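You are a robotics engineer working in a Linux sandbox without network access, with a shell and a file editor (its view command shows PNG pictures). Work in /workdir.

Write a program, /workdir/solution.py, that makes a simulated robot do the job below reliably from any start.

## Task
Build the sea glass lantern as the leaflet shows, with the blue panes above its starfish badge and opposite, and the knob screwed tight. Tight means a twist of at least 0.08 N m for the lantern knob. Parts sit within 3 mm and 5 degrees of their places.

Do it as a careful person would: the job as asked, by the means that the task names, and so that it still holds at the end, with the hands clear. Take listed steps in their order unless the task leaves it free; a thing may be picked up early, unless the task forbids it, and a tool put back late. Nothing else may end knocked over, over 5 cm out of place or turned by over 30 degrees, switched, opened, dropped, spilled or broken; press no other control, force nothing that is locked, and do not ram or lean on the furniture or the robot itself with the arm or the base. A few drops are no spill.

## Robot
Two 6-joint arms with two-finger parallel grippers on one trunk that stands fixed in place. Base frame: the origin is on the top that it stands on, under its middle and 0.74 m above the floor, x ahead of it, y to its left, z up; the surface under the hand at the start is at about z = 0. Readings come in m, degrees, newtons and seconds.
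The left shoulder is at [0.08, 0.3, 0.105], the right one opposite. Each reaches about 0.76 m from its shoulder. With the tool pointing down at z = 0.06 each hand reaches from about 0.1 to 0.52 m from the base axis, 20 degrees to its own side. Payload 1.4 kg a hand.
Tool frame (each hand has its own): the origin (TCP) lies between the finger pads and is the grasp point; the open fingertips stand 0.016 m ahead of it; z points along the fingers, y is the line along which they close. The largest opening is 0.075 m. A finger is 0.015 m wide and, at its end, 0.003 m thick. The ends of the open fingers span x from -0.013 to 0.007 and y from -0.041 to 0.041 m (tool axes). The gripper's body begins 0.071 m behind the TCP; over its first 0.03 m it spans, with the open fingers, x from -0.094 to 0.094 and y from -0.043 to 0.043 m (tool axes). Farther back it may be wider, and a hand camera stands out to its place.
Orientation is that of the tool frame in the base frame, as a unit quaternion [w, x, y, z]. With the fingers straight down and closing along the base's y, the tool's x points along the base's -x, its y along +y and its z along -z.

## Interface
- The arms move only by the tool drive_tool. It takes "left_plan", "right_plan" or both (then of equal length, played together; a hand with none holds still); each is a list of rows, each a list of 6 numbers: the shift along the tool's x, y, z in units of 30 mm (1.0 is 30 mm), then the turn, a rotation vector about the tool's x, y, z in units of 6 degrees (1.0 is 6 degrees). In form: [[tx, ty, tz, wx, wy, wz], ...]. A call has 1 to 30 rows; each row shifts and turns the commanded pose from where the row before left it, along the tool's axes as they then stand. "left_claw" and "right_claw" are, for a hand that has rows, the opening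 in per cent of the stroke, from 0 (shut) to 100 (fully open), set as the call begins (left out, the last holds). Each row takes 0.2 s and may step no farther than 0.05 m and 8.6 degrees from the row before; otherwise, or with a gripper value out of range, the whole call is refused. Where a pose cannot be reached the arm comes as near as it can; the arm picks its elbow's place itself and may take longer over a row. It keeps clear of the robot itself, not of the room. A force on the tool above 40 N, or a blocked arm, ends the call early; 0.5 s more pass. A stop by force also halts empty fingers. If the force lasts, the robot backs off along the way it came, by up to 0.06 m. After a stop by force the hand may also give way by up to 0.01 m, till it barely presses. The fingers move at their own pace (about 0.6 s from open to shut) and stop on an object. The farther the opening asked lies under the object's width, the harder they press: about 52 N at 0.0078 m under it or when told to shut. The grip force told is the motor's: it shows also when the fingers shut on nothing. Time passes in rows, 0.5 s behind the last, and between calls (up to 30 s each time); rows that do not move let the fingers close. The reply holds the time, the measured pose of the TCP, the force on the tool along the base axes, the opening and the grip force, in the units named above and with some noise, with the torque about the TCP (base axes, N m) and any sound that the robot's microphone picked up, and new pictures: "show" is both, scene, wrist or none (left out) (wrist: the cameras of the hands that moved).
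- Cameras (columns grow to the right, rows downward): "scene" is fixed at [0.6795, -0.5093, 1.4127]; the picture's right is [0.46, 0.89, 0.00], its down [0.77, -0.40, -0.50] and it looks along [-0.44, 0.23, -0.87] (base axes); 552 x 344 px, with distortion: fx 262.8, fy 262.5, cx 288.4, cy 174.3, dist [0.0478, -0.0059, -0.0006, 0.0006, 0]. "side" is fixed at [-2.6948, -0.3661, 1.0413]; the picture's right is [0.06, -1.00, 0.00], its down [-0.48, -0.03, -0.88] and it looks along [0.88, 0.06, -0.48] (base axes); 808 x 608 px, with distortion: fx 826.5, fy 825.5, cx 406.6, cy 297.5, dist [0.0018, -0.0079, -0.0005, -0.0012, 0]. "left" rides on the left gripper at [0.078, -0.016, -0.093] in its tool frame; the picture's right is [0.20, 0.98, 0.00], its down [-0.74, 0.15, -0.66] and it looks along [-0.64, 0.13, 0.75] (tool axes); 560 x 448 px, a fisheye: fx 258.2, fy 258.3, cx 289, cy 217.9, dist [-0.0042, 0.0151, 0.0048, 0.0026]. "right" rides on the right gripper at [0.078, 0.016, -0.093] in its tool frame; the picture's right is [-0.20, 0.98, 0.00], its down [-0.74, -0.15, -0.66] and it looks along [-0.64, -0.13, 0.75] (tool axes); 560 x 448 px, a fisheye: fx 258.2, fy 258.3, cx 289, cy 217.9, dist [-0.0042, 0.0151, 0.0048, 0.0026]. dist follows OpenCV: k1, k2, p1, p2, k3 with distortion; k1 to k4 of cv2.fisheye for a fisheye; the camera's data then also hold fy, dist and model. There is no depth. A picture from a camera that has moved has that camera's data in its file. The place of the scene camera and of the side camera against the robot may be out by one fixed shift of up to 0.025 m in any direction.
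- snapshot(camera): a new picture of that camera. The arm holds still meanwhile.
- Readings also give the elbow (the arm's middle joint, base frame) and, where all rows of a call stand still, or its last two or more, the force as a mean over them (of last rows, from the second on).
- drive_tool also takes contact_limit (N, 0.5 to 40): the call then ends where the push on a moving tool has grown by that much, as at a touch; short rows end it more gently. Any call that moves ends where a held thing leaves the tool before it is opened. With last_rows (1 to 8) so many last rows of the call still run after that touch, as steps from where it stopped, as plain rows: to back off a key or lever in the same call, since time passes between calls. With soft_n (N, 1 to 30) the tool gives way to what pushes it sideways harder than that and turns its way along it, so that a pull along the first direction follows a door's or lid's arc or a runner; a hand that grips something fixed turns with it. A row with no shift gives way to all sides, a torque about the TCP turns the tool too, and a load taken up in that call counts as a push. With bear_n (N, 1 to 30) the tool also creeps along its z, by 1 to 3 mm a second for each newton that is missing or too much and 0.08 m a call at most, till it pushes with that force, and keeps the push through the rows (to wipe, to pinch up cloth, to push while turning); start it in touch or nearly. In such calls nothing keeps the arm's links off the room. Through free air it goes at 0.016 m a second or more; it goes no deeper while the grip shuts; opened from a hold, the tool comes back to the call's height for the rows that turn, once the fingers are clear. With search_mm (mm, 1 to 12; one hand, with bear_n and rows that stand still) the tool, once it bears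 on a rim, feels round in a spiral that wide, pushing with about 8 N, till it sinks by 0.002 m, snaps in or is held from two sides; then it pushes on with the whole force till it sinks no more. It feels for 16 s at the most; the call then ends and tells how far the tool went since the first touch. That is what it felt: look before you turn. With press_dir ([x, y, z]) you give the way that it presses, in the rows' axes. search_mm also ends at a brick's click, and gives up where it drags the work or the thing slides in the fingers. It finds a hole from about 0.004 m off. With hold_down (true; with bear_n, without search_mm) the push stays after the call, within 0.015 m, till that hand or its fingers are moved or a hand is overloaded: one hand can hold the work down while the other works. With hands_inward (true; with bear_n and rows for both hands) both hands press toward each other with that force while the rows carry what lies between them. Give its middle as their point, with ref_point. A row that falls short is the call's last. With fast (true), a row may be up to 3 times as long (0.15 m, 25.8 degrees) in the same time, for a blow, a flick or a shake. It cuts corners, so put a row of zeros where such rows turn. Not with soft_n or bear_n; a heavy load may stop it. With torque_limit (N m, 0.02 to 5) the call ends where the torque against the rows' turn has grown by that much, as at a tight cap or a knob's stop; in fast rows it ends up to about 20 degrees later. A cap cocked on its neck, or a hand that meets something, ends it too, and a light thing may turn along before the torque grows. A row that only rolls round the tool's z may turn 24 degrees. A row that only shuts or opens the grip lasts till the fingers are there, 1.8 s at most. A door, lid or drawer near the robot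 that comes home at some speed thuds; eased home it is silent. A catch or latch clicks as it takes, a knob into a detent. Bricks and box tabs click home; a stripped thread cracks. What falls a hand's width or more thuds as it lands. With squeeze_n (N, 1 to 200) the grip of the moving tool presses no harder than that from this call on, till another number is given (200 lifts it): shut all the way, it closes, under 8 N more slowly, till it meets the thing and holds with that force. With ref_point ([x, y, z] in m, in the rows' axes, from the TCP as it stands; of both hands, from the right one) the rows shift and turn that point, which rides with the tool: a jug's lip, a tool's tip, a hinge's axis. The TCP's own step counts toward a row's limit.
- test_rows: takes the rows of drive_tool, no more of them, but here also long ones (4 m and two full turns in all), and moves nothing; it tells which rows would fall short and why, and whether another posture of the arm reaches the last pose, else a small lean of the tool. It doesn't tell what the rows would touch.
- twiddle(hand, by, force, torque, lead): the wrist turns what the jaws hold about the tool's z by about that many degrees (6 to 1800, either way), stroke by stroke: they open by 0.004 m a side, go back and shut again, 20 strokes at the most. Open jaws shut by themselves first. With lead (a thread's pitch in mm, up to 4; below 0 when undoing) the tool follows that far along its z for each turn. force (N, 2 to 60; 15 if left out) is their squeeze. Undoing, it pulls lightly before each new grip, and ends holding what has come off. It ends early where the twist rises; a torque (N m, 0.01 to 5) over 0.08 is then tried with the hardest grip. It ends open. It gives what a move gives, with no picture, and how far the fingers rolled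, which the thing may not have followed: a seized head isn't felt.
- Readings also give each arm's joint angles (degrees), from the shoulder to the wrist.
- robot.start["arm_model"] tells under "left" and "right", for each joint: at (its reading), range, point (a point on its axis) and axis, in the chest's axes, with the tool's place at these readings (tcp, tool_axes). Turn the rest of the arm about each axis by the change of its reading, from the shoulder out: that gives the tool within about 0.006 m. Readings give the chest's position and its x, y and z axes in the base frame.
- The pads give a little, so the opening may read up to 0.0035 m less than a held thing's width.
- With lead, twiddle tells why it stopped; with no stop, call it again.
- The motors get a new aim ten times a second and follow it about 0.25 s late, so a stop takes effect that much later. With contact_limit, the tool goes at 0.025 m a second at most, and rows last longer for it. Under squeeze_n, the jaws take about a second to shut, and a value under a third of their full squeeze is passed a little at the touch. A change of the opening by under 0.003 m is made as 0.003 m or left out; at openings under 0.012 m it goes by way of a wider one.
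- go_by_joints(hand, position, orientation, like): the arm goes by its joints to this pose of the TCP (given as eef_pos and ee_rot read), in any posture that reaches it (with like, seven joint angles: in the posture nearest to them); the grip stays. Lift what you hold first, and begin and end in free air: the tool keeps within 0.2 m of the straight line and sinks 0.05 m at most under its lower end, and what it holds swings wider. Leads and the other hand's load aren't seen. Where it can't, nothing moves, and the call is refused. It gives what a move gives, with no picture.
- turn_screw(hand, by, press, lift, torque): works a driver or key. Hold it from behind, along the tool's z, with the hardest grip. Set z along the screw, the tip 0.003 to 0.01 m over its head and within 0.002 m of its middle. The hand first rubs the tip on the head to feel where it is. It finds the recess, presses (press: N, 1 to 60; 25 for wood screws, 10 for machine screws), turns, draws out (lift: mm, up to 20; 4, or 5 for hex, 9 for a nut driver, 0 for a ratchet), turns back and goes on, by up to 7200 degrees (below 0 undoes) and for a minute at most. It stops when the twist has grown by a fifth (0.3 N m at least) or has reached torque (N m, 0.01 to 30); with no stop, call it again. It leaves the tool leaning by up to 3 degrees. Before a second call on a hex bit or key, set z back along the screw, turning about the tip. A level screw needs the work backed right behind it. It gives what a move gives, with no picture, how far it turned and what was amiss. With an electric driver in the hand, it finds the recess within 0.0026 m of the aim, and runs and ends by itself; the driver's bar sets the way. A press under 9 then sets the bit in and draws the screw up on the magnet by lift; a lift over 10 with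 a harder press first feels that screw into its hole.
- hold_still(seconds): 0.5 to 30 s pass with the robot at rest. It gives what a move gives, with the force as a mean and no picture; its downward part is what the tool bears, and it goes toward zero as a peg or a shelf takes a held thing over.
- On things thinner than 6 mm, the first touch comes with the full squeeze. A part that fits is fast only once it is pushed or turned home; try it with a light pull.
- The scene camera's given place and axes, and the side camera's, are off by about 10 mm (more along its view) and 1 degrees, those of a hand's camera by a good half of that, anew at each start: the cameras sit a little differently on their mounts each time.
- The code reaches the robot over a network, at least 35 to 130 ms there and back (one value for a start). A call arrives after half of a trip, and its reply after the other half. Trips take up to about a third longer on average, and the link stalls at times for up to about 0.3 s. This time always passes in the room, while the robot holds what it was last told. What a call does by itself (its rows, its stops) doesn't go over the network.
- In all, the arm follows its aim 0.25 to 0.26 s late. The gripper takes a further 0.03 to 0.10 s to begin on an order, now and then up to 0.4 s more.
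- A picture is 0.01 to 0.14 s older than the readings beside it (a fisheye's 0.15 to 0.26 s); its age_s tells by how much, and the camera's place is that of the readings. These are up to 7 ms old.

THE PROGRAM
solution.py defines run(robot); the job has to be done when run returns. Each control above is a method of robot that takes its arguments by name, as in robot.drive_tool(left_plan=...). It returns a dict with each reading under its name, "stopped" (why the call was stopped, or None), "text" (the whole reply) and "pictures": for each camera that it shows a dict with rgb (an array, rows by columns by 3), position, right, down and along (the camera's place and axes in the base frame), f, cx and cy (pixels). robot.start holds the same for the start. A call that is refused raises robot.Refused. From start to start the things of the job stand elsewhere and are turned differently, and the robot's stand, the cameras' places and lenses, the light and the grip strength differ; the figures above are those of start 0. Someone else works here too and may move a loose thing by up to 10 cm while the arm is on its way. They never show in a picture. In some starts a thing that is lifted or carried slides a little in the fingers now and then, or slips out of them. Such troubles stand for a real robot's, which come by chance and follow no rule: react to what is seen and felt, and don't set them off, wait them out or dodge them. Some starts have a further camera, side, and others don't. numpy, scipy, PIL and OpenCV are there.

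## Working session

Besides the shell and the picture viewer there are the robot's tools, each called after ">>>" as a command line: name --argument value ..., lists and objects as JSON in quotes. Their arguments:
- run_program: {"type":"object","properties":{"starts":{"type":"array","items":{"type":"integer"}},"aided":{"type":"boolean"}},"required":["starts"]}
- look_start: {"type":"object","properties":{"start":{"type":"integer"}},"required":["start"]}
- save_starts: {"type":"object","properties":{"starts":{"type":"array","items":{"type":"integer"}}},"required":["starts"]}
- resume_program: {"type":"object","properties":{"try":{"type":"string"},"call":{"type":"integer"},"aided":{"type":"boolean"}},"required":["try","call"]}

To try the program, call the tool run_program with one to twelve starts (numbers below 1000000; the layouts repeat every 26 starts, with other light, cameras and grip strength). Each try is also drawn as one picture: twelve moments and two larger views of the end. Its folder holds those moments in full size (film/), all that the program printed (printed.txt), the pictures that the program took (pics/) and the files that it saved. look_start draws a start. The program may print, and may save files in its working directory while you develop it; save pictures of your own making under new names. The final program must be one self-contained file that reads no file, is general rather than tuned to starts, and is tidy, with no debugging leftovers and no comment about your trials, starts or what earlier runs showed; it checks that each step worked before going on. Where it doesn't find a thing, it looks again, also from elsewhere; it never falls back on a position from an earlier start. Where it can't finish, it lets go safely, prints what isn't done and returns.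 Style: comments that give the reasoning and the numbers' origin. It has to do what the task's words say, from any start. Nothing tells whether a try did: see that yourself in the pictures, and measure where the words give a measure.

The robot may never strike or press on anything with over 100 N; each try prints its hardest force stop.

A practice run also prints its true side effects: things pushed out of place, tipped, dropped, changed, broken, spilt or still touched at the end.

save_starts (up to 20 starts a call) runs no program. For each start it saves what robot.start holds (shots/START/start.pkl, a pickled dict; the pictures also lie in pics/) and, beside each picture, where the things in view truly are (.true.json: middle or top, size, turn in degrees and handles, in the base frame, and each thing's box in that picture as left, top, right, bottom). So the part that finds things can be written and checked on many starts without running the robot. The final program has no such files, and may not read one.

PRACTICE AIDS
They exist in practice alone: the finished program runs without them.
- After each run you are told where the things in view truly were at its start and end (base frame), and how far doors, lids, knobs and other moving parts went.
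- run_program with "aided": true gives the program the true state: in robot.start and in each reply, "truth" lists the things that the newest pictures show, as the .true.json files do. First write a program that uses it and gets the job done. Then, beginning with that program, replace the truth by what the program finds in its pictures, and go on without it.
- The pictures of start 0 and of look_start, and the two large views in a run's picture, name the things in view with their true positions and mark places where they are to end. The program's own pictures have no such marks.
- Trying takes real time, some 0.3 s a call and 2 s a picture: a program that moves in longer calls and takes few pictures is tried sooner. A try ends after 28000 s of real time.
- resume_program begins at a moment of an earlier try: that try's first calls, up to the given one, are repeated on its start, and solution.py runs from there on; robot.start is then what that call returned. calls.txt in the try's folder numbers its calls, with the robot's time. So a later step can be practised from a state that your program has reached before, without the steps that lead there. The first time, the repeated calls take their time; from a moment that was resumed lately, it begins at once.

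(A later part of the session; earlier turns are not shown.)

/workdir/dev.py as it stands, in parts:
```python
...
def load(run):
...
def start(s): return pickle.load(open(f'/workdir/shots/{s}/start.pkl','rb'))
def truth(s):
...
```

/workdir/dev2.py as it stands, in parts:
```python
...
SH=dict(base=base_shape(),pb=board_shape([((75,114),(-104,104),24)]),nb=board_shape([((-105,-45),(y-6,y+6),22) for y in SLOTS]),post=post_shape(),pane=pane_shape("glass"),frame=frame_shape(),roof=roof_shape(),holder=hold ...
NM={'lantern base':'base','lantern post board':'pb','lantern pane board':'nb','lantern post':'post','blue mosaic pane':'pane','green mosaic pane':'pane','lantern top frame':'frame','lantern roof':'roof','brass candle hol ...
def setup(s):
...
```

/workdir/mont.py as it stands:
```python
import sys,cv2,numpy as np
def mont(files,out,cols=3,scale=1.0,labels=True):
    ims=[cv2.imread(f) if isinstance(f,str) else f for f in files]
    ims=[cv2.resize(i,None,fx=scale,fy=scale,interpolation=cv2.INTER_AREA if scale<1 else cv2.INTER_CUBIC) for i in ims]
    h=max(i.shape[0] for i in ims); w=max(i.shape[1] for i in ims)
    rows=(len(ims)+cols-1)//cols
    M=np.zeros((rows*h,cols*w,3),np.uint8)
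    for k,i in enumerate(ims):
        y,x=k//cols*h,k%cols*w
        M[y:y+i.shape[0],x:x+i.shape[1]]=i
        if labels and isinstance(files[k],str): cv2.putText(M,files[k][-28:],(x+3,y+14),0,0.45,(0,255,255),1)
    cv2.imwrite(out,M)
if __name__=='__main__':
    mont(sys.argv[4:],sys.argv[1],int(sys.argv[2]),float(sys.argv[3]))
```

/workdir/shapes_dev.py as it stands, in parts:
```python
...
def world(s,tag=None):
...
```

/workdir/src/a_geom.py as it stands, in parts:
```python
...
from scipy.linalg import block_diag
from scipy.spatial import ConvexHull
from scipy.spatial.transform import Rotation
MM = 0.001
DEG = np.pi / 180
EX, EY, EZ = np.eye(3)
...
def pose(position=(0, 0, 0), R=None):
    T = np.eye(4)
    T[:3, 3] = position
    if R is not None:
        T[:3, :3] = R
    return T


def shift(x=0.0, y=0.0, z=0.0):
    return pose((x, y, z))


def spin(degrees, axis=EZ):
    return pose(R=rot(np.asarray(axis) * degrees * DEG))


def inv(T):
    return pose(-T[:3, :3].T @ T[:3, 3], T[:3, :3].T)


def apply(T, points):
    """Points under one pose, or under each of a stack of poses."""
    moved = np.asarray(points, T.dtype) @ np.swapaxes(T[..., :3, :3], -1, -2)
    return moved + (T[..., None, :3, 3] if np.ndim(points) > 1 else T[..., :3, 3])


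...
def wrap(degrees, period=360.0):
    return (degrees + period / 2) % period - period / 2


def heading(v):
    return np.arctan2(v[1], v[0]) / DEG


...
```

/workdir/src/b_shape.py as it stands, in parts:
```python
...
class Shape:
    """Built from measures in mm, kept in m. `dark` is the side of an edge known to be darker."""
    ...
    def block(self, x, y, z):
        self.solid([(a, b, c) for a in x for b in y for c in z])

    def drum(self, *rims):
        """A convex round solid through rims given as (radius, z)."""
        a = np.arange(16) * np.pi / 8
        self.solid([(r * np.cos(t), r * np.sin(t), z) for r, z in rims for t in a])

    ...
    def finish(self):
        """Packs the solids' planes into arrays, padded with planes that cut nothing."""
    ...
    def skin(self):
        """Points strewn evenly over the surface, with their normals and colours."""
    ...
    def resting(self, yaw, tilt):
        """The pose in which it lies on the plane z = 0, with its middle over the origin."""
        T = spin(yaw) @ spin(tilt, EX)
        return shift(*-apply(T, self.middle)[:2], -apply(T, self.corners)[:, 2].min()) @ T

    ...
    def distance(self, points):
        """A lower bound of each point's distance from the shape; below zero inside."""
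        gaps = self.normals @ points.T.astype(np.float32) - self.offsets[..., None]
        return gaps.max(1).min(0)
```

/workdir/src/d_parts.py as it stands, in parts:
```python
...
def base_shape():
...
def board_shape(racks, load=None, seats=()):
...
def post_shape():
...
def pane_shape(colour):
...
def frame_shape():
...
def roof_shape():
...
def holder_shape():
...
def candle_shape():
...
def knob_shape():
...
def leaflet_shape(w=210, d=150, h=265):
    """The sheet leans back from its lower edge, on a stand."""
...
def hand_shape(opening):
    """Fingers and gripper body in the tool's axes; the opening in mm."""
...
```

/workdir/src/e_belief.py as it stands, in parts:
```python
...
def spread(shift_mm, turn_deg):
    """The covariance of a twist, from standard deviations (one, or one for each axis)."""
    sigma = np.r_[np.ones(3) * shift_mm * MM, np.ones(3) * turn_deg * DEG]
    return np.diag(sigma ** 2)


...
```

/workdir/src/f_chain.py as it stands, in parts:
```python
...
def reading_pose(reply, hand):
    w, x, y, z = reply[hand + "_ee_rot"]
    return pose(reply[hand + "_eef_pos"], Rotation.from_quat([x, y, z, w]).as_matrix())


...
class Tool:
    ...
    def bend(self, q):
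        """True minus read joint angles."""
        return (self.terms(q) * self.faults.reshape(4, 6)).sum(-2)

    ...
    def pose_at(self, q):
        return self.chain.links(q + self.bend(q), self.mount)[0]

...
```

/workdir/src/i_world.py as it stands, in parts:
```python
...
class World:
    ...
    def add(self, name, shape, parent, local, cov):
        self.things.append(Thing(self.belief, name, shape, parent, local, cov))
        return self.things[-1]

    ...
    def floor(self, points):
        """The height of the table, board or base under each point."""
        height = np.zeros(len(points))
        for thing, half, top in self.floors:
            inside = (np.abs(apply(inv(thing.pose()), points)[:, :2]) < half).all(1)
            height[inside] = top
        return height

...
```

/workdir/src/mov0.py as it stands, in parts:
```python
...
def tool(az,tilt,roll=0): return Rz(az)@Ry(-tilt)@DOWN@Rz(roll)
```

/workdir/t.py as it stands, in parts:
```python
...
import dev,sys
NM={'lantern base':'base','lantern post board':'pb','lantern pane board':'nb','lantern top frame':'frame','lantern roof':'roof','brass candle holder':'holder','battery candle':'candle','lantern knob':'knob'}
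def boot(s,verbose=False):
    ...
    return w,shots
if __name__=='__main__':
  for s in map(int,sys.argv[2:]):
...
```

```bash
cd /workdir
cat > src/j_plan.py <<'E'


# ----------------------------------------------------------------------------------------------
# Planning. The arm does not keep clear of the room by itself.
# ----------------------------------------------------------------------------------------------

def thin(points, cell):
    return points[np.unique(np.floor(points / cell), axis=0, return_index=True)[1]]


@lru_cache(None)
def hand_probe(opening):
    """Balls (x, y, z, radius) in the tool's axes that cover the hand; coarser far from the tips."""
    shape = hand_shape(opening)
    points = np.vstack([shape.corners, shape.points, shape.skin[0]])
    zones = ((-20, 20, 5, 0), (-62.5, -20, 11, 2), (-200, -62.5, 20, 7))
    balls = []
    for low, high, cell, radius in zones:
        own = thin(points[(points[:, 2] >= low * MM) & (points[:, 2] < high * MM)], cell * MM)
        balls.append(np.c_[own, np.full(len(own), radius * MM)])
    camera = [(86, 18, -102, 30), (55, 10, -100, 22), (25, 5, -92, 20)]
    return np.vstack(balls + [np.array(camera) * MM])


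class Planner:
    def __init__(self, world, start):
        self.world, self.chain, self.tool = world, world.chain, world.tool
        # Room is left for corrections, and the elbow stays off its stretch (at 14 degrees).
        self.limits = self.chain.limits + (2.5, -2.5)
        self.limits[2, 0] = 24
        self.limits[4] = 15, 165
        mast = Shape()
        mast.drum((45, 0), (45, 110))
        mast.drum((30, 0), (30, 900))
        other = Shape()
        other.block((-115, 115), (-65, 65), (-260, 25))
        self.fixed = [(mast.finish(), np.eye(4)), (other.finish(), reading_pose(start, "left"))]
        random = np.random.default_rng(0)
        self.resorts = self.solve(np.array([
            self.stance(*random.uniform((-60, 0.18, 0.17, 10, -30), (90, 0.42, 0.33, 60, 30)))
            for _ in range(300)]))
        self.resorts = self.resorts[0][self.resorts[1]]

    def stance(self, azimuth, reach, height, tilt, roll):
        """A tool pose about the arm's first axis, with the fingers leaning outward by tilt."""
        return shift(*self.chain.points[0, :2]) @ spin(azimuth) @ shift(reach, 0, height) \
            @ spin(180 - tilt, EY) @ spin(roll)

    def solve(self, targets, guess=None):
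        """The joint readings that put the true tool at each pose, and which poses it reaches."""
        if guess is None:
            guess = np.tile([0.0, 25, 80, 50, 90, 0], (len(targets), 1))
            away = apply(targets, (-0.044, 0, -0.17)) - self.chain.points[0]
            guess[:, 0] = np.arctan2(away[:, 1], away[:, 0]) / DEG
        q, reached = self.chain.solve(targets, guess, self.tool.mount, self.limits + (-8, 8))
        q = q - self.tool.bend(q - self.tool.bend(q))
        return q, reached & (self.spare(q) > 0)

    def spare(self, q):
        """How far the joints are from their limits, in degrees."""
        return np.minimum(q - self.limits[:, 0], self.limits[:, 1] - q).min(-1)

    def obstacles(self, ignore=()):
        return self.fixed + [(thing.shape, thing.pose()) for thing in self.world.things
                             if thing.parent is not self.world.hand and thing not in ignore]

    def clearance(self, q, opening, obstacles, load=None):
        """For each row of q, how far the arm stays from the table and the obstacles, up to
        30 mm. The load is a shape with its pose in the hand."""
        T, joints, _ = self.chain.links(q + self.tool.bend(q), self.tool.mount)
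        balls = hand_probe(round(opening / MM))
        if load is not None:
            points = apply(load[1], load[0].cloud)
            balls = np.vstack([balls, np.c_[points, np.zeros(len(points))]])
        # The wrist's two motors and the forearm.
        links = [joints[:, 4]] + [joints[:, 3] + s * (joints[:, 2] - joints[:, 3])
                                  for s in np.linspace(0, 1, 6)]
        points = np.concatenate([apply(T, balls[:, :3]), np.stack(links, 1)], 1).astype(np.float32)
        radii = np.r_[balls[:, 3], [0.05] * len(links)].astype(np.float32)
        lows = points[..., 2] - radii
        room = np.minimum(lows.min(1), 30 * MM)
        for shape, place in obstacles:
            corners = apply(place, shape.corners)
            rows, columns = np.nonzero(lows < corners[:, 2].max() + 30 * MM)
            own = apply(inv(place).astype(np.float32), points[rows, columns])
            box = np.maximum(shape.low - own, own - shape.high).max(1) - radii[columns]
            near = box < room[rows]
            if near.any():
                gap = np.maximum(shape.distance(own[near]) - radii[columns[near]], box[near])
                np.minimum.at(room, rows[near], gap)
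        return room

    def line(self, a, b, degrees=2.0):
        return np.linspace(a, b, int(np.abs(b - a).max() / degrees) + 2)

    def path(self, start, goal, opening, load=None, margin=15 * MM):
        """Joint angles to go through, along straight lines in joint space; None if none is free.
        Near its ends a way needs only as much room as the ends have themselves."""
        obstacles = self.obstacles()
        ends = np.array([start, goal])
        tips = self.tool.pose_at(ends)[:, :3, 3]
        at_ends = self.clearance(ends, opening, obstacles, load)

        def free(a, b):
            way = self.line(a, b)
            far = np.linalg.norm(self.tool.pose_at(way)[:, None, :3, 3] - tips, axis=2)
            need = np.minimum((at_ends - 0.5 * MM + 0.1 * far).min(1), margin)
            return all((self.clearance(way[part], opening, obstacles, load) >= need[part]).all()
                       for part in (slice(2, None, 4), slice(None)) if len(way[part]))

        if free(start, goal):
            return [goal]
        # Otherwise by way of poses above the ends, or of the resorts high over the table.
        above = np.array([shift(z=up) @ T @ spin(lean, EY) @ shift(z=-back)
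                          for T in self.tool.pose_at(ends) for up in (0.02, 0.05, 0.09, 0.14)
                          for lean in (0, -15, -30) for back in (0, 0.04)])
        above, reached = self.solve(above)
        nodes = np.vstack([above[reached], self.resorts])
        nodes = nodes[self.clearance(nodes, opening, obstacles, load) > 0.6 * margin]
        nodes = np.vstack([ends, nodes])
        weights = np.array([1, 1, 1, 0.7, 0.6, 0.4])
        lengths = np.linalg.norm((nodes[:, None] - nodes) * weights, axis=2) + 8
        lengths[0, 1] = lengths[1, 0] = 0
        passed = set()
        for _ in range(250):
            before = dijkstra(lengths, indices=0, return_predecessors=True)[1]
            if before[1] < 0:
                break
            route = [1]
            while route[0]:
                route.insert(0, before[route[0]])
            for a, b in zip(route, route[1:]):
                if (a, b) not in passed and not free(nodes[a], nodes[b]):
                    lengths[a, b] = lengths[b, a] = 0
                    break
                passed.add((a, b))
            else:
                return list(nodes[route[1:]])
        return None
E
sed -i 's/^from scipy.spatial import ConvexHull/from scipy.sparse.csgraph import dijkstra\nfrom scipy.spatial import ConvexHull/' src/a_geom.py
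cat > feas.py <<'E'
from dev import *
SHP={'lantern base':base_shape(),'lantern post board':board_shape(POST_RACKS),'lantern pane board':board_shape(PANE_RACKS),'lantern post':post_shape(),'blue mosaic pane':pane_shape('blue'),'green mosaic pane':pane_shape('green'),'lantern top frame':frame_shape(),'lantern roof':roof_shape(),'brass candle holder':holder_shape(),'battery candle':candle_shape(),'lantern knob':knob_shape()}
def tworld(s):
    st=start(s);w=World(st)
    seen=[]
    for t in truth(s):
        if t['name'] not in SHP or any(n==t['name'] and np.linalg.norm(np.subtract(c,t['centre']))<.01 for n,c in seen): continue
        seen.append((t['name'],t['centre']))
        sh=SHP[t['name']];T=sh.resting(t['yaw'],t['tilt']);T=shift(*t['centre'][:2],0 if not sh.loose else t['centre'][2]-apply(T,sh.middle)[2])@T
        w.add(t['name'],sh,None,T,spread(1,1))
    w.add('leaflet',leaflet_shape(),None,shift(0.5,-0.09-0.07*(s%26 in(4,22)),0)@spin(-45),spread(1,1))
    return w,Planner(w,st)
def grip(az,tilt,point,side=0): return shift(*point)@spin(az)@spin(side,EX)@spin(180-tilt,EY)
if __name__=='__main__':
  for s in (1,4):
    w,pl=tworld(s)
    base=[t for t in w.things if t.name=='lantern base'][0];B=base.pose()
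    print('layout',s,'left',reading_pose(start(s),'left')[:3,3])
    tilts=np.arange(-60,75,7.5)
    print(' '*28+''.join('%5.0f'%t for t in tilts))
    def row(n,Ts,ign,op=0.02):
        q,ok=pl.solve(np.array(Ts));c=pl.clearance(q,op,pl.obstacles(ign))
        print('%-28s'%n+''.join(('%3.0f%s '%(min(x,99),'x' if y<0.002 else ' ')) if o else '  .  ' for o,x,y in zip(ok,pl.spare(q),c)))
    for t in w.things:
        if 'pane' in t.name and 'board' not in t.name:
            for az in (0,180):
                row('pane %.2f %.2f az%d'%(*t.pose()[:2,3],az-45),[t.pose()@grip(az,x,(0,0,0.084)) for x in tilts],[t])
    for k in range(4):
        for az in (0,180):
          for up in (0.1,):
            T=B@spin(90*k)@shift(0,-0.048,0.032+up)
            row('slot%d az%d up%.1f'%(k,wrap(heading(T[:3,0])+az),up),[T@grip(az,x,(0,0,0.084)) for x in tilts],[])
    for t in w.things:
        if t.name=='lantern post':
            for az in (0,90):
                row('post %.2f %.2f az%d'%(*t.pose()[:2,3],az-45),[shift(z=0.0)@t.pose()@grip(az,x,(0,0,0.1)) for x in tilts],[t],0.036)
    for az in (-45,-15,15,45,75): row('knob az%d'%az,[grip(az,x,(*B[:2,3],0.205)) for x in tilts],[])
E
python feas.py
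```

```text
layout 1 left [0.308 0.296 0.134]
                              -60  -52  -45  -38  -30  -22  -15   -8    0    8   15   22   30   38   45   52   60   68
pane 0.26 0.12 az-45         15x  23x  22   20   17   14   10    6    1    .    .    .    .    .    .    .    .    .  
pane 0.26 0.12 az135          .    .    .    .    .    .    .    .    .    .    3    7   11   15   18   20   15    8  
pane 0.14 0.00 az-45         15x  23   24   21   18   14   11    7    4    .    .    .    .    .    .    .    .    .  
pane 0.14 0.00 az135          .    .    .    .    .    2x   7x  11   16   20   24   27   30   33   32   24   16x   8x 
pane 0.22 0.08 az-45         15   23   25   22   20   18   15   13   10    6    0    .    .    .    .    .    .    .  
pane 0.22 0.08 az135          .    .    .    .    .    .    .    1    6   10   14   18   21   24   26   23   15    8  
pane 0.18 0.04 az-45         15x  23   24   22   19   16   13   10    7    4    .    .    .    .    .    .    .    .  
pane 0.18 0.04 az135          .    .    .    .    .    .    3    8   12   16   20   23   27   29   31   23   15x   8x 
slot0 az-45 up0.1             .    .    .    .    .    .    .    .    .    .    .    .    1    4    6    8   10    8  
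slot0 az135 up0.1            12   10    8    6    3    .    .    .    .    .    .    .    .    .    .    .    .    .  
slot1 az45 up0.1              .    .    .    .    .    .    .    .    .    .    .    4   15   24   34   43   38   33  
slot1 az-135 up0.1            .    .    .    .    .    .    .    .    .    .    .    .    .    .    .    .    .    .  
slot2 az135 up0.1             8    6    3    .    .    .    .    .    .    .    .    .    .    .    .    .    .    .  
slot2 az-45 up0.1             .    .    .    .    .    .    .    .    .    .    .    .    .    .    .    .    2    4  
slot3 az-135 up0.1            .    .    .    .    .    .    .    .    .    .    .    .    .    .    .    .    .    .  
slot3 az45 up0.1              .    .    .    .    .    .    .    .    .    .    .   10   20   29   39   49   52   44  
post 0.59 -0.45 az-45         .    .    .    .    .    .    .    .    .    .    .    .    0   29   45   48   44   41  
post 0.59 -0.45 az45          .    .    .    .    .    .    .    .    .    .    .    .    .    .    .   15   19   12  
post 0.63 -0.41 az-45         .    .    .    .    .    .    .    .    .    .    .    .    .    .   27   42   40   36  
post 0.63 -0.41 az45          .    .    .    .    .    .    .    .    .    .    .    .    .    .    .    0   22x  15x 
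post 0.67 -0.38 az-45         .    .    .    .    .    .    .    .    .    .    .    .    .    .    .   18   36x  32x 
post 0.67 -0.38 az45          .    .    .    .    .    .    .    .    .    .    .    .    .    .    .    .    6x  19x 
post 0.71 -0.34 az-45         .    .    .    .    .    .    .    .    .    .    .    .    .    .    .    .    .   24  
post 0.71 -0.34 az45          .    .    .    .    .    .    .    .    .    .    .    .    .    .    .    .    .    7x 
knob az-45                    .    .    .    .    .    .    .    .    .    .    .    .    .    3    6    8   10    8  
knob az-15                    .    .    .    .    .    .    .    .    .    .    .    8   17   25   34   39   33   28  
knob az15                     .    .    .    .    .    .    .    .    .    .    2   13   24   34   45   55   50   42  
knob az45                     .    .    .    .    .    .    .    .    .    .    1   11   20   30   40   49   44   40  
knob az75                     .    .    .    .    .    .    .    .    .    .    .    1    7   12   18   23   19   11  
layout 4 left [0.301 0.242 0.13 ]
                              -60  -52  -45  -38  -30  -22  -15   -8    0    8   15   22   30   38   45   52   60   68
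pane 0.25 0.05 az-45         16x  22   22   22   21   19   17   15   12    8    4    .    .    .    .    .    .    .  
pane 0.25 0.05 az135          .    .    .    .    .    .    1x   5x   9   12   14   16   18   19   20   20   15    8  
pane 0.13 -0.07 az-45        18   24   27   26   25   24   19   14    9    3    .    .    .    .    .    .    .    .  
pane 0.13 -0.07 az135         .    .    .    .    3x   7x  11x  15x  18   20   23   25   26   26   26   23   15x   7x 
pane 0.21 0.01 az-45         16   23   26   26   25   23   21   18   14   11    6    2    .    .    .    .    .    .  
pane 0.21 0.01 az135          .    .    .    .    .    4    8   11   14   17   19   21   23   24   24   22   15    8  
pane 0.17 -0.03 az-45        17   24   28   27   26   25   21   16   12    8    3    .    .    .    .    .    .    .  
pane 0.17 -0.03 az135         .    .    .    .    2    7   10   14   17   20   22   24   25   26   26   22   15    8  
slot0 az-45 up0.1             .    .    .    .    .    .    .    .    .    .    .    3    8   13   18   23   20   12  
slot0 az135 up0.1             9    9    8    6    4    1    .    .    .    .    .    .    .    .    .    .    .    .  
slot1 az45 up0.1              .    .    .    .    .    .    .    .    .    .    .    2   10   19   27   34   28   22  
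slot1 az-135 up0.1            .    .    .    .    .    .    .    .    .    .    .    .    .    .    .    .    .    .  
slot2 az135 up0.1            14   14   13   11    6    1    .    .    .    .    .    .    .    .    .    .    .    .  
slot2 az-45 up0.1             .    .    .    .    .    .    .    .    .    .    .    .    .    5   11   16   18   10  
slot3 az-135 up0.1            .    .    .    .    .    .    .    .    .    .    .    .    .    .    .    .    .    .  
slot3 az45 up0.1              .    .    .    .    .    .    .    .    .    .    0    9   17   25   33   42   38   32  
post 0.59 -0.53 az-45         .    .    .    .    .    .    .    .    .    .    .    .    .   17   38   52   51   49  
post 0.59 -0.53 az45          .    .    .    .    .    .    .    .    .    .    .    .    .    .    .    .    .    .  
post 0.63 -0.48 az-45         .    .    .    .    .    .    .    .    .    .    .    .    .    .   21   39   47   44  
post 0.63 -0.48 az45          .    .    .    .    .    .    .    .    .    .    .    .    .    .    .    .    .    .  
post 0.67 -0.45 az-45         .    .    .    .    .    .    .    .    .    .    .    .    .    .    .   18   37x  39x 
post 0.67 -0.45 az45          .    .    .    .    .    .    .    .    .    .    .    .    .    .    .    .    .    .  
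post 0.71 -0.41 az-45         .    .    .    .    .    .    .    .    .    .    .    .    .    .    .    .    7   29  
post 0.71 -0.41 az45          .    .    .    .    .    .    .    .    .    .    .    .    .    .    .    .    .    .  
knob az-45                    .    .    .    .    .    .    .    .    .    .    .    2    8   13   18   23   19   11  
knob az-15                    .    .    .    .    .    .    .    .    .    .    2   12   21   30   39   49   44   40  
knob az15                     .    .    .    .    .    .    .    .    .    .    4   14   24   34   44   54   48   39  
knob az45                     .    .    .    .    .    .    .    .    .    .    1    9   17   25   33   38   32   26  
knob az75                     .    .    .    .    .    .    .    .    .    .    .    .    0    3    5    7    8    7  
```

```bash
cd /workdir; cat > t3.py <<'E'
from feas import *
for s in (1,4):
    w,pl=tworld(s)
    base=[t for t in w.things if t.name=='lantern base'][0];B=base.pose()
    for t,(x,y) in zip([t for t in w.things if t.name=='lantern post'],CORNERS): t.local=B@shift(x*.048,y*.048,.0136)
    for t in w.things:
        if t.name=='battery candle': t.local=B@shift(z=.035)
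        if t.name=='brass candle holder': t.local=B@shift(z=.032)
    obs=pl.obstacles()
    tilts=np.arange(-45,65,5)
    print('layout',s);print(' '*20+''.join('%6.0f'%t for t in tilts))
    for k,az in ((0,0),(0,180),(2,0),(2,180),(1,0),(3,180)):
      for x,h in ((0,84),(0,65),(0,50),(-15,65),(15,65),(-25,50),(25,50),(25,84),(-25,84)):
        out=''
        for t in tilts:
            G=grip(az,t,(0,0,h*MM));G=spin(az)@shift(x*MM)@spin(-az)@G
            if hand_shape(4).distance(apply(inv(G),np.array([(a,b,.094) for a in np.linspace(-.042,.042,10) for b in (0,)]))+(0,0,0)).min()<-1: pass
            if apply(inv(G),pane_shape('blue').corners)[:,2].min()<-0.058: out+='     p';continue
            ups=np.array([100,90,70,50,40,30,20,10,0])
            Ts=np.array([B@spin(90*k)@shift(0,-0.048,0.032+u*MM)@G for u in ups])
            q,ok=pl.solve(Ts)
            if not ok[0]: out+='     .';continue
            c=pl.clearance(q,0.014,obs);good=ok&(c>0.002)
            n=np.argmin(good) if not good.all() else len(ups)
            out+=' %2.0f/%-2d'%(pl.spare(q)[0],ups[n-1]) if n else '     x'
        if '/' in out: print('%-20s'%('slot%d az%d x%d h%d'%(k,wrap(heading((B@spin(90*k))[:3,0])+az),x,h))+out)
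E
python t3.py
```

```text
layout 1
                       -45   -40   -35   -30   -25   -20   -15   -10    -5     0     5    10    15    20    25    30    35    40    45    50    55    60
slot0 az-45 x0 h84       .     .     .     .     .     .     .     .     .     .     .     .     .     .     .  1/0   3/0   5/0   6/0   8/0   9/0  10/0 
slot0 az-45 x0 h65       .     .     .     .     .     .     .     .     .     .     .     .     .  1/0   3/0   5/0   7/0   9/10 11/10 12/10 13/20 14/20
slot0 az-45 x0 h50       p     p     p     p     .     .     .     .     .     .     .     .  2/10  5/0   7/10     p     p     p     p     p     p     p
slot0 az-45 x-15 h65     p     p     .     .     .     .     .     .     .     .     .     .     .  0/0   2/10  4/10  5/10  7/20  8/30  9/30  9/30  9/30
slot0 az-45 x15 h65      .     .     .     .     .     .     .     .     .     .     .     .     .  2/20  4/10  7/0   9/10     p     p     p     p     p
slot0 az-45 x-25 h50     p     p     p     p     p     p     p     .     .     .     .     .  2/30  3/30  5/40  6/40  8/40  9/50  9/50 10/50  9/50  9/50
slot0 az-45 x25 h84      .     .     .     .     .     .     .     .     .     .     .     .     .     .     .  3/20  6/30  8/30 11/30     p     p     p
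slot0 az-45 x-25 h84     .     .     .     .     .     .     .     .     .     .     .     .     .     .     .     .     .  1/10  1/10  2/10  2/20  1/20
slot0 az135 x0 h84    8/30  6/30  5/20  3/20  1/20     .     .     .     .     .     .     .     .     .     .     .     .     .     .     .     .     .
slot0 az135 x0 h65   12/50 11/50  9/40  7/40  5/40  3/30  1/30     .     .     .     .     .     .     .     .     .     .     .     .     .     .     .
slot0 az135 x0 h50       p     p     p     p  9/50  7/50  4/40  2/40     .     .     .     .     .     .     .     p     p     p     p     p     p     p
slot0 az135 x-15 h65     p     p 11/40  9/40  7/30  4/30  2/20     .     .     .     .     .     .     .     .     .     .     .     .     .     .     .
slot0 az135 x15 h65   9/50  8/50  7/40  5/40  4/40  2/40  0/40     .     .     .     .     .     .     .     .     .     .     p     p     p     p     p
slot0 az135 x-25 h50     p     p     p     p     p     p     p  3/30     .     .     .     .     .     .     .     .     .     .     .     .     .     .
slot0 az135 x25 h50  11/70 10/70  9/70  8/70  6/70  5/70  3/70  1/70     .     .     .     .     p     p     p     p     p     p     p     p     p     p
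slot0 az135 x25 h84   3/30  2/30  1/30     .     .     .     .     .     .     .     .     .     .     .     .     .     .     .     .     p     p     p
slot0 az135 x-25 h84 13/40 11/30  8/30  6/30  3/30  0/10     .     .     .     .     .     .     .     .     .     .     .     .     .     .     .     .
slot2 az135 x0 h84    3/30  1/30     .     .     .     .     .     .     .     .     .     .     .     .     .     .     .     .     .     .     .     .
slot2 az135 x0 h65    7/50  6/50  4/40  1/40     .     .     .     .     .     .     .     .     .     .     .     .     .     .     .     .     .     .
slot2 az135 x0 h50       p     p     p     p  3/50  0/50     .     .     .     .     .     .     .     .     .     p     p     p     p     p     p     p
slot2 az135 x-15 h65     p     p  5/40  3/40  0/30     .     .     .     .     .     .     .     .     .     .     .     .     .     .     .     .     .
slot2 az135 x15 h65   5/50  3/50  2/40     .     .     .     .     .     .     .     .     .     .     .     .     .     .     p     p     p     p     p
slot2 az135 x25 h50   7/70  5/70  4/70  3/70  1/70     .     .     .     .     .     .     .     p     p     p     p     p     p     p     p     p     p
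slot2 az135 x-25 h84  7/40  4/30  2/30     .     .     .     .     .     .     .     .     .     .     .     .     .     .     .     .     .     .     .
slot2 az-45 x0 h84       .     .     .     .     .     .     .     .     .     .     .     .     .     .     .     .     .     .     .     .  1/0   2/0 
slot2 az-45 x0 h65       .     .     .     .     .     .     .     .     .     .     .     .     .     .     .     .     .     .  2/10  4/10  6/20  7/20
slot2 az-45 x-15 h65     p     p     .     .     .     .     .     .     .     .     .     .     .     .     .     .     .     .     .  1/30  2/30  3/30
slot2 az-45 x-25 h50     p     p     p     p     p     p     p     .     .     .     .     .     .     .     .     .     .  1/50  2/50  3/50  4/50  4/50
slot2 az-45 x25 h84      .     .     .     .     .     .     .     .     .     .     .     .     .     .     .     .     .     .  0/30     p     p     p
slot1 az45 x0 h84        .     .     .     .     .     .     .     .     .     .     .     .     .  1/0   8/0  15/0  21/0  28/0  34/0  41/0  41/0  38/0 
slot1 az45 x0 h65        .     .     .     .     .     .     .     .     .     .     .     .     .  6/0  13/0  19/0  26/0  32/10 39/10 45/10 41/20 38/20
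slot1 az45 x0 h50        p     p     p     p     .     .     .     .     .     .     .     .  4/10 10/0  17/10     p     p     p     p     p     p     p
slot1 az45 x-15 h65      p     p     .     .     .     .     .     .     .     .     .     .  1/0   7/0  13/10 19/10 25/10 32/20 38/30 44/30 40/30 36/30
slot1 az45 x15 h65       .     .     .     .     .     .     .     .     .     .     .     .     .  5/20 12/10 19/0  26/10     p     p     p     p     p
slot1 az45 x-25 h50      p     p     p     p     p     p     p     .     .     .     .     .  6/30 11/30 17/40 23/40 29/40 35/50 41/50 43/50 39/50 35/50
slot1 az45 x25 h84       .     .     .     .     .     .     .     .     .     .     .     .     .     .  6/20 14/20 21/30 28/30 36/30     p     p     p
slot1 az45 x-25 h84      .     .     .     .     .     .     .     .     .     .     .     .     .  2/0   9/0  15/0  21/0  27/10 33/10 39/10 39/20 35/20
slot3 az45 x0 h84        .     .     .     .     .     .     .     .     .     .     .     .     .  7/0  13/0  20/0  26/0  33/0  39/0  46/0  53/0  52/0 
slot3 az45 x0 h65        .     .     .     .     .     .     .     .     .     .     .     .  5/0  12/0  18/0  24/0  30/0  37/10 43/10 50/10 53/20 48/20
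slot3 az45 x0 h50        p     p     p     p     .     .     .     .     .     .     .  3/20  9/10 15/0  21/10     p     p     p     p     p     p     p
slot3 az45 x-15 h65      p     p     .     .     .     .     .     .     .     .     .     .  6/0  12/0  18/10 24/10 30/10 36/20 42/30 49/30 52/30 46/30
slot3 az45 x15 h65       .     .     .     .     .     .     .     .     .     .     .     .  4/20 11/20 18/10 24/0  31/10     p     p     p     p     p
slot3 az45 x-25 h50      p     p     p     p     p     p     p     .     .     .     .  4/30 10/30 16/30 21/40 27/40 33/40 39/50 45/50 51/50 47/50 42/50
slot3 az45 x25 h50       .     .     .     .     .     .     .     .     .     .     .  0/50     p     p     p     p     p     p     p     p     p     p
slot3 az45 x25 h84       .     .     .     .     .     .     .     .     .     .     .     .     .  5/20 13/20 20/20 27/30 33/30 40/30     p     p     p
slot3 az45 x-25 h84      .     .     .     .     .     .     .     .     .     .     .     .  1/0   7/0  13/0  19/0  25/0  31/10 37/10 43/10 50/20 50/20
layout 4
                       -45   -40   -35   -30   -25   -20   -15   -10    -5     0     5    10    15    20    25    30    35    40    45    50    55    60
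slot0 az-45 x0 h84       .     .     .     .     .     .     .     .     .     .     .     .     .  1/0   4/0   8/0  11/0  15/0  18/0  21/0  25/0  20/0 
slot0 az-45 x0 h65       .     .     .     .     .     .     .     .     .     .     .     .  2/0   6/0   9/0  12/0  16/0  19/10 22/10 26/10 25/20 20/20
slot0 az-45 x0 h50       p     p     p     p     .     .     .     .     .     .     .  2/20  6/10  9/0  13/10     p     p     p     p     p     p     p
slot0 az-45 x-15 h65     p     p     .     .     .     .     .     .     .     .     .     .  2/0   5/0   8/10 11/10 14/10 17/20 20/30 22/30 24/30 18/30
slot0 az-45 x15 h65      .     .     .     .     .     .     .     .     .     .     .     .  2/20  6/20 10/10 14/0  17/10     p     p     p     p     p
slot0 az-45 x-25 h50     p     p     p     p     p     p     p     .     .     .     .  2/30  5/30  8/30 11/40 13/40 16/40 18/50 21/50 23/50 23/50 17/50
slot0 az-45 x25 h50      .     .     .     .     .     .     .     .     .     .     .  2/50     p     p     p     p     p     p     p     p     p     p
slot0 az-45 x25 h84      .     .     .     .     .     .     .     .     .     .     .     .     .  1/20  6/20 10/20 14/30 18/30 22/30     p     p     p
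slot0 az-45 x-25 h84     .     .     .     .     .     .     .     .     .     .     .     .     .     .  3/0   6/0   8/0  11/10 13/10 16/10 18/20 17/20
slot0 az135 x0 h84    8/30  7/30  6/20  4/20  2/20  0/10     .     .     .     .     .     .     .     .     .     .     .     .     .     .     .     .
slot0 az135 x0 h65    8/50  7/50  6/40  4/40  2/40  0/30     .     .     .     .     .     .     .     .     .     .     .     .     .     .     .     .
slot0 az135 x0 h50       p     p     p     p  2/50  0/50     .     .     .     .     .     .     .     .     .     p     p     p     p     p     p     p
slot0 az135 x-15 h65     p     p  2/40  0/40     .     .     .     .     .     .     .     .     .     .     .     .     .     .     .     .     .     .
slot0 az135 x15 h65  13/50 11/50 10/40  8/40  6/40  4/40  1/40     .     .     .     .     .     .     .     .     .     .     p     p     p     p     p
slot0 az135 x25 h50  16/70 14/70 12/70 10/70  8/70  6/70  4/70  1/70     .     .     .     .     p     p     p     p     p     p     p     p     p     p
slot0 az135 x25 h84  13/30 11/30  9/30  6/30  4/30  1/20     .     .     .     .     .     .     .     .     .     .     .     .     .     p     p     p
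slot0 az135 x-25 h84  0/40     .     .     .     .     .     .     .     .     .     .     .     .     .     .     .     .     .     .     .     .     .
slot2 az135 x0 h84   13/30 12/30  9/20  6/20  3/20     .     .     .     .     .     .     .     .     .     .     .     .     .     .     .     .     .
slot2 az135 x0 h65   13/50 12/50 11/40 10/40  7/40  4/30  0/30     .     .     .     .     .     .     .     .     .     .     .     .     .     .     .
slot2 az135 x0 h50       p     p     p     p  9/50  7/50  4/40  0/40     .     .     .     .     .     .     .     p     p     p     p     p     p     p
slot2 az135 x-15 h65     p     p  8/40  7/40  6/30  4/30  0/20     .     .     .     .     .     .     .     .     .     .     .     .     .     .     .
slot2 az135 x15 h65  17/50 15/50 12/40  9/40  6/40  3/40     .     .     .     .     .     .     .     .     .     .     .     p     p     p     p     p
slot2 az135 x-25 h50     p     p     p     p     p     p     p  0/30     .     .     .     .     .     .     .     .     .     .     .     .     .     .
slot2 az135 x25 h50  19/70 17/70 14/70 12/70  9/70  6/70  3/70  0/70     .     .     .     .     p     p     p     p     p     p     p     p     p     p
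slot2 az135 x25 h84  11/30  9/30  6/30  4/30  1/30     .     .     .     .     .     .     .     .     .     .     .     .     .     .     p     p     p
slot2 az135 x-25 h84  7/40  7/30  6/30  5/30  4/30     .     .     .     .     .     .     .     .     .     .     .     .     .     .     .     .     .
slot2 az-45 x0 h84       .     .     .     .     .     .     .     .     .     .     .     .     .     .     .     .  3/0   7/0  11/0  14/0  18/0  18/0 
slot2 az-45 x0 h65       .     .     .     .     .     .     .     .     .     .     .     .     .     .  1/0   5/0   8/0  12/10 15/10 19/10 23/20 18/20
slot2 az-45 x0 h50       p     p     p     p     .     .     .     .     .     .     .     .     .  2/0   5/10     p     p     p     p     p     p     p
slot2 az-45 x-15 h65     p     p     .     .     .     .     .     .     .     .     .     .     .     .  1/10  4/10  7/10 10/20 13/30 16/30 19/30 17/30
slot2 az-45 x15 h65      .     .     .     .     .     .     .     .     .     .     .     .     .     .  1/10  6/0  10/10     p     p     p     p     p
slot2 az-45 x-25 h50     p     p     p     p     p     p     p     .     .     .     .     .     .  2/30  5/40  7/40 10/40 13/50 15/50 18/50 20/50 16/50
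slot2 az-45 x25 h84      .     .     .     .     .     .     .     .     .     .     .     .     .     .     .  0/20  5/30  9/30 14/30     p     p     p
slot2 az-45 x-25 h84     .     .     .     .     .     .     .     .     .     .     .     .     .     .     .     .  1/0   4/10  7/10 10/10 12/20 15/20
slot1 az45 x0 h84        .     .     .     .     .     .     .     .     .     .     .     .     .     .  5/0  10/0  16/0  22/0  27/0  33/0  32/0  28/0 
slot1 az45 x0 h65        .     .     .     .     .     .     .     .     .     .     .     .     .  5/0  10/0  15/0  21/0  26/10 32/10 37/10 32/20 28/20
slot1 az45 x0 h50        p     p     p     p     .     .     .     .     .     .     .     .  3/10  8/0  14/10     p     p     p     p     p     p     p
slot1 az45 x-15 h65      p     p     .     .     .     .     .     .     .     .     .     .     .  5/0  10/10 15/10 20/10 25/20 30/30 35/30 31/30 26/30
slot1 az45 x15 h65       .     .     .     .     .     .     .     .     .     .     .     .     .  4/20 10/10 16/0  21/10     p     p     p     p     p
slot1 az45 x-25 h50      p     p     p     p     p     p     p     .     .     .     .     .  4/30  9/30 14/40 18/40 23/40 28/50 32/50 34/50 30/50 25/50
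slot1 az45 x25 h84       .     .     .     .     .     .     .     .     .     .     .     .     .     .  4/20 11/20 17/30 23/30 29/30     p     p     p
slot1 az45 x-25 h84      .     .     .     .     .     .     .     .     .     .     .     .     .     .  5/0  10/0  15/0  20/10 25/10 30/10 30/20 25/20
slot3 az45 x0 h84        .     .     .     .     .     .     .     .     .     .     .     .  0/0   6/0  11/0  17/0  22/0  27/0  33/0  39/0  42/0  38/0 
slot3 az45 x0 h65        .     .     .     .     .     .     .     .     .     .     .     .  5/0  11/0  16/0  21/0  26/0  32/10 37/10 43/10 42/20 38/20
slot3 az45 x0 h50        p     p     p     p     .     .     .     .     .     .     .  4/20  9/10 14/0  19/10     p     p     p     p     p     p     p
slot3 az45 x-15 h65      p     p     .     .     .     .     .     .     .     .     .  0/0   5/0  10/0  15/10 20/10 25/10 30/20 36/30 41/30 40/30 36/30
slot3 az45 x15 h65       .     .     .     .     .     .     .     .     .     .     .     .  5/20 10/20 16/10 22/0  27/10     p     p     p     p     p
slot3 az45 x-25 h50      p     p     p     p     p     p     p     .     .     .     .  4/30  9/30 14/30 18/40 23/40 28/40 33/50 37/50 42/50 38/50 34/50
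slot3 az45 x25 h50       .     .     .     .     .     .     .     .     .     .     .  2/50     p     p     p     p     p     p     p     p     p     p
slot3 az45 x25 h84       .     .     .     .     .     .     .     .     .     .     .     .     .  5/20 11/20 17/20 23/30 29/30 35/30     p     p     p
slot3 az45 x-25 h84      .     .     .     .     .     .     .     .     .     .     .     .  1/0   6/0  10/0  15/0  20/0  25/10 30/10 35/10 38/20 34/20
```

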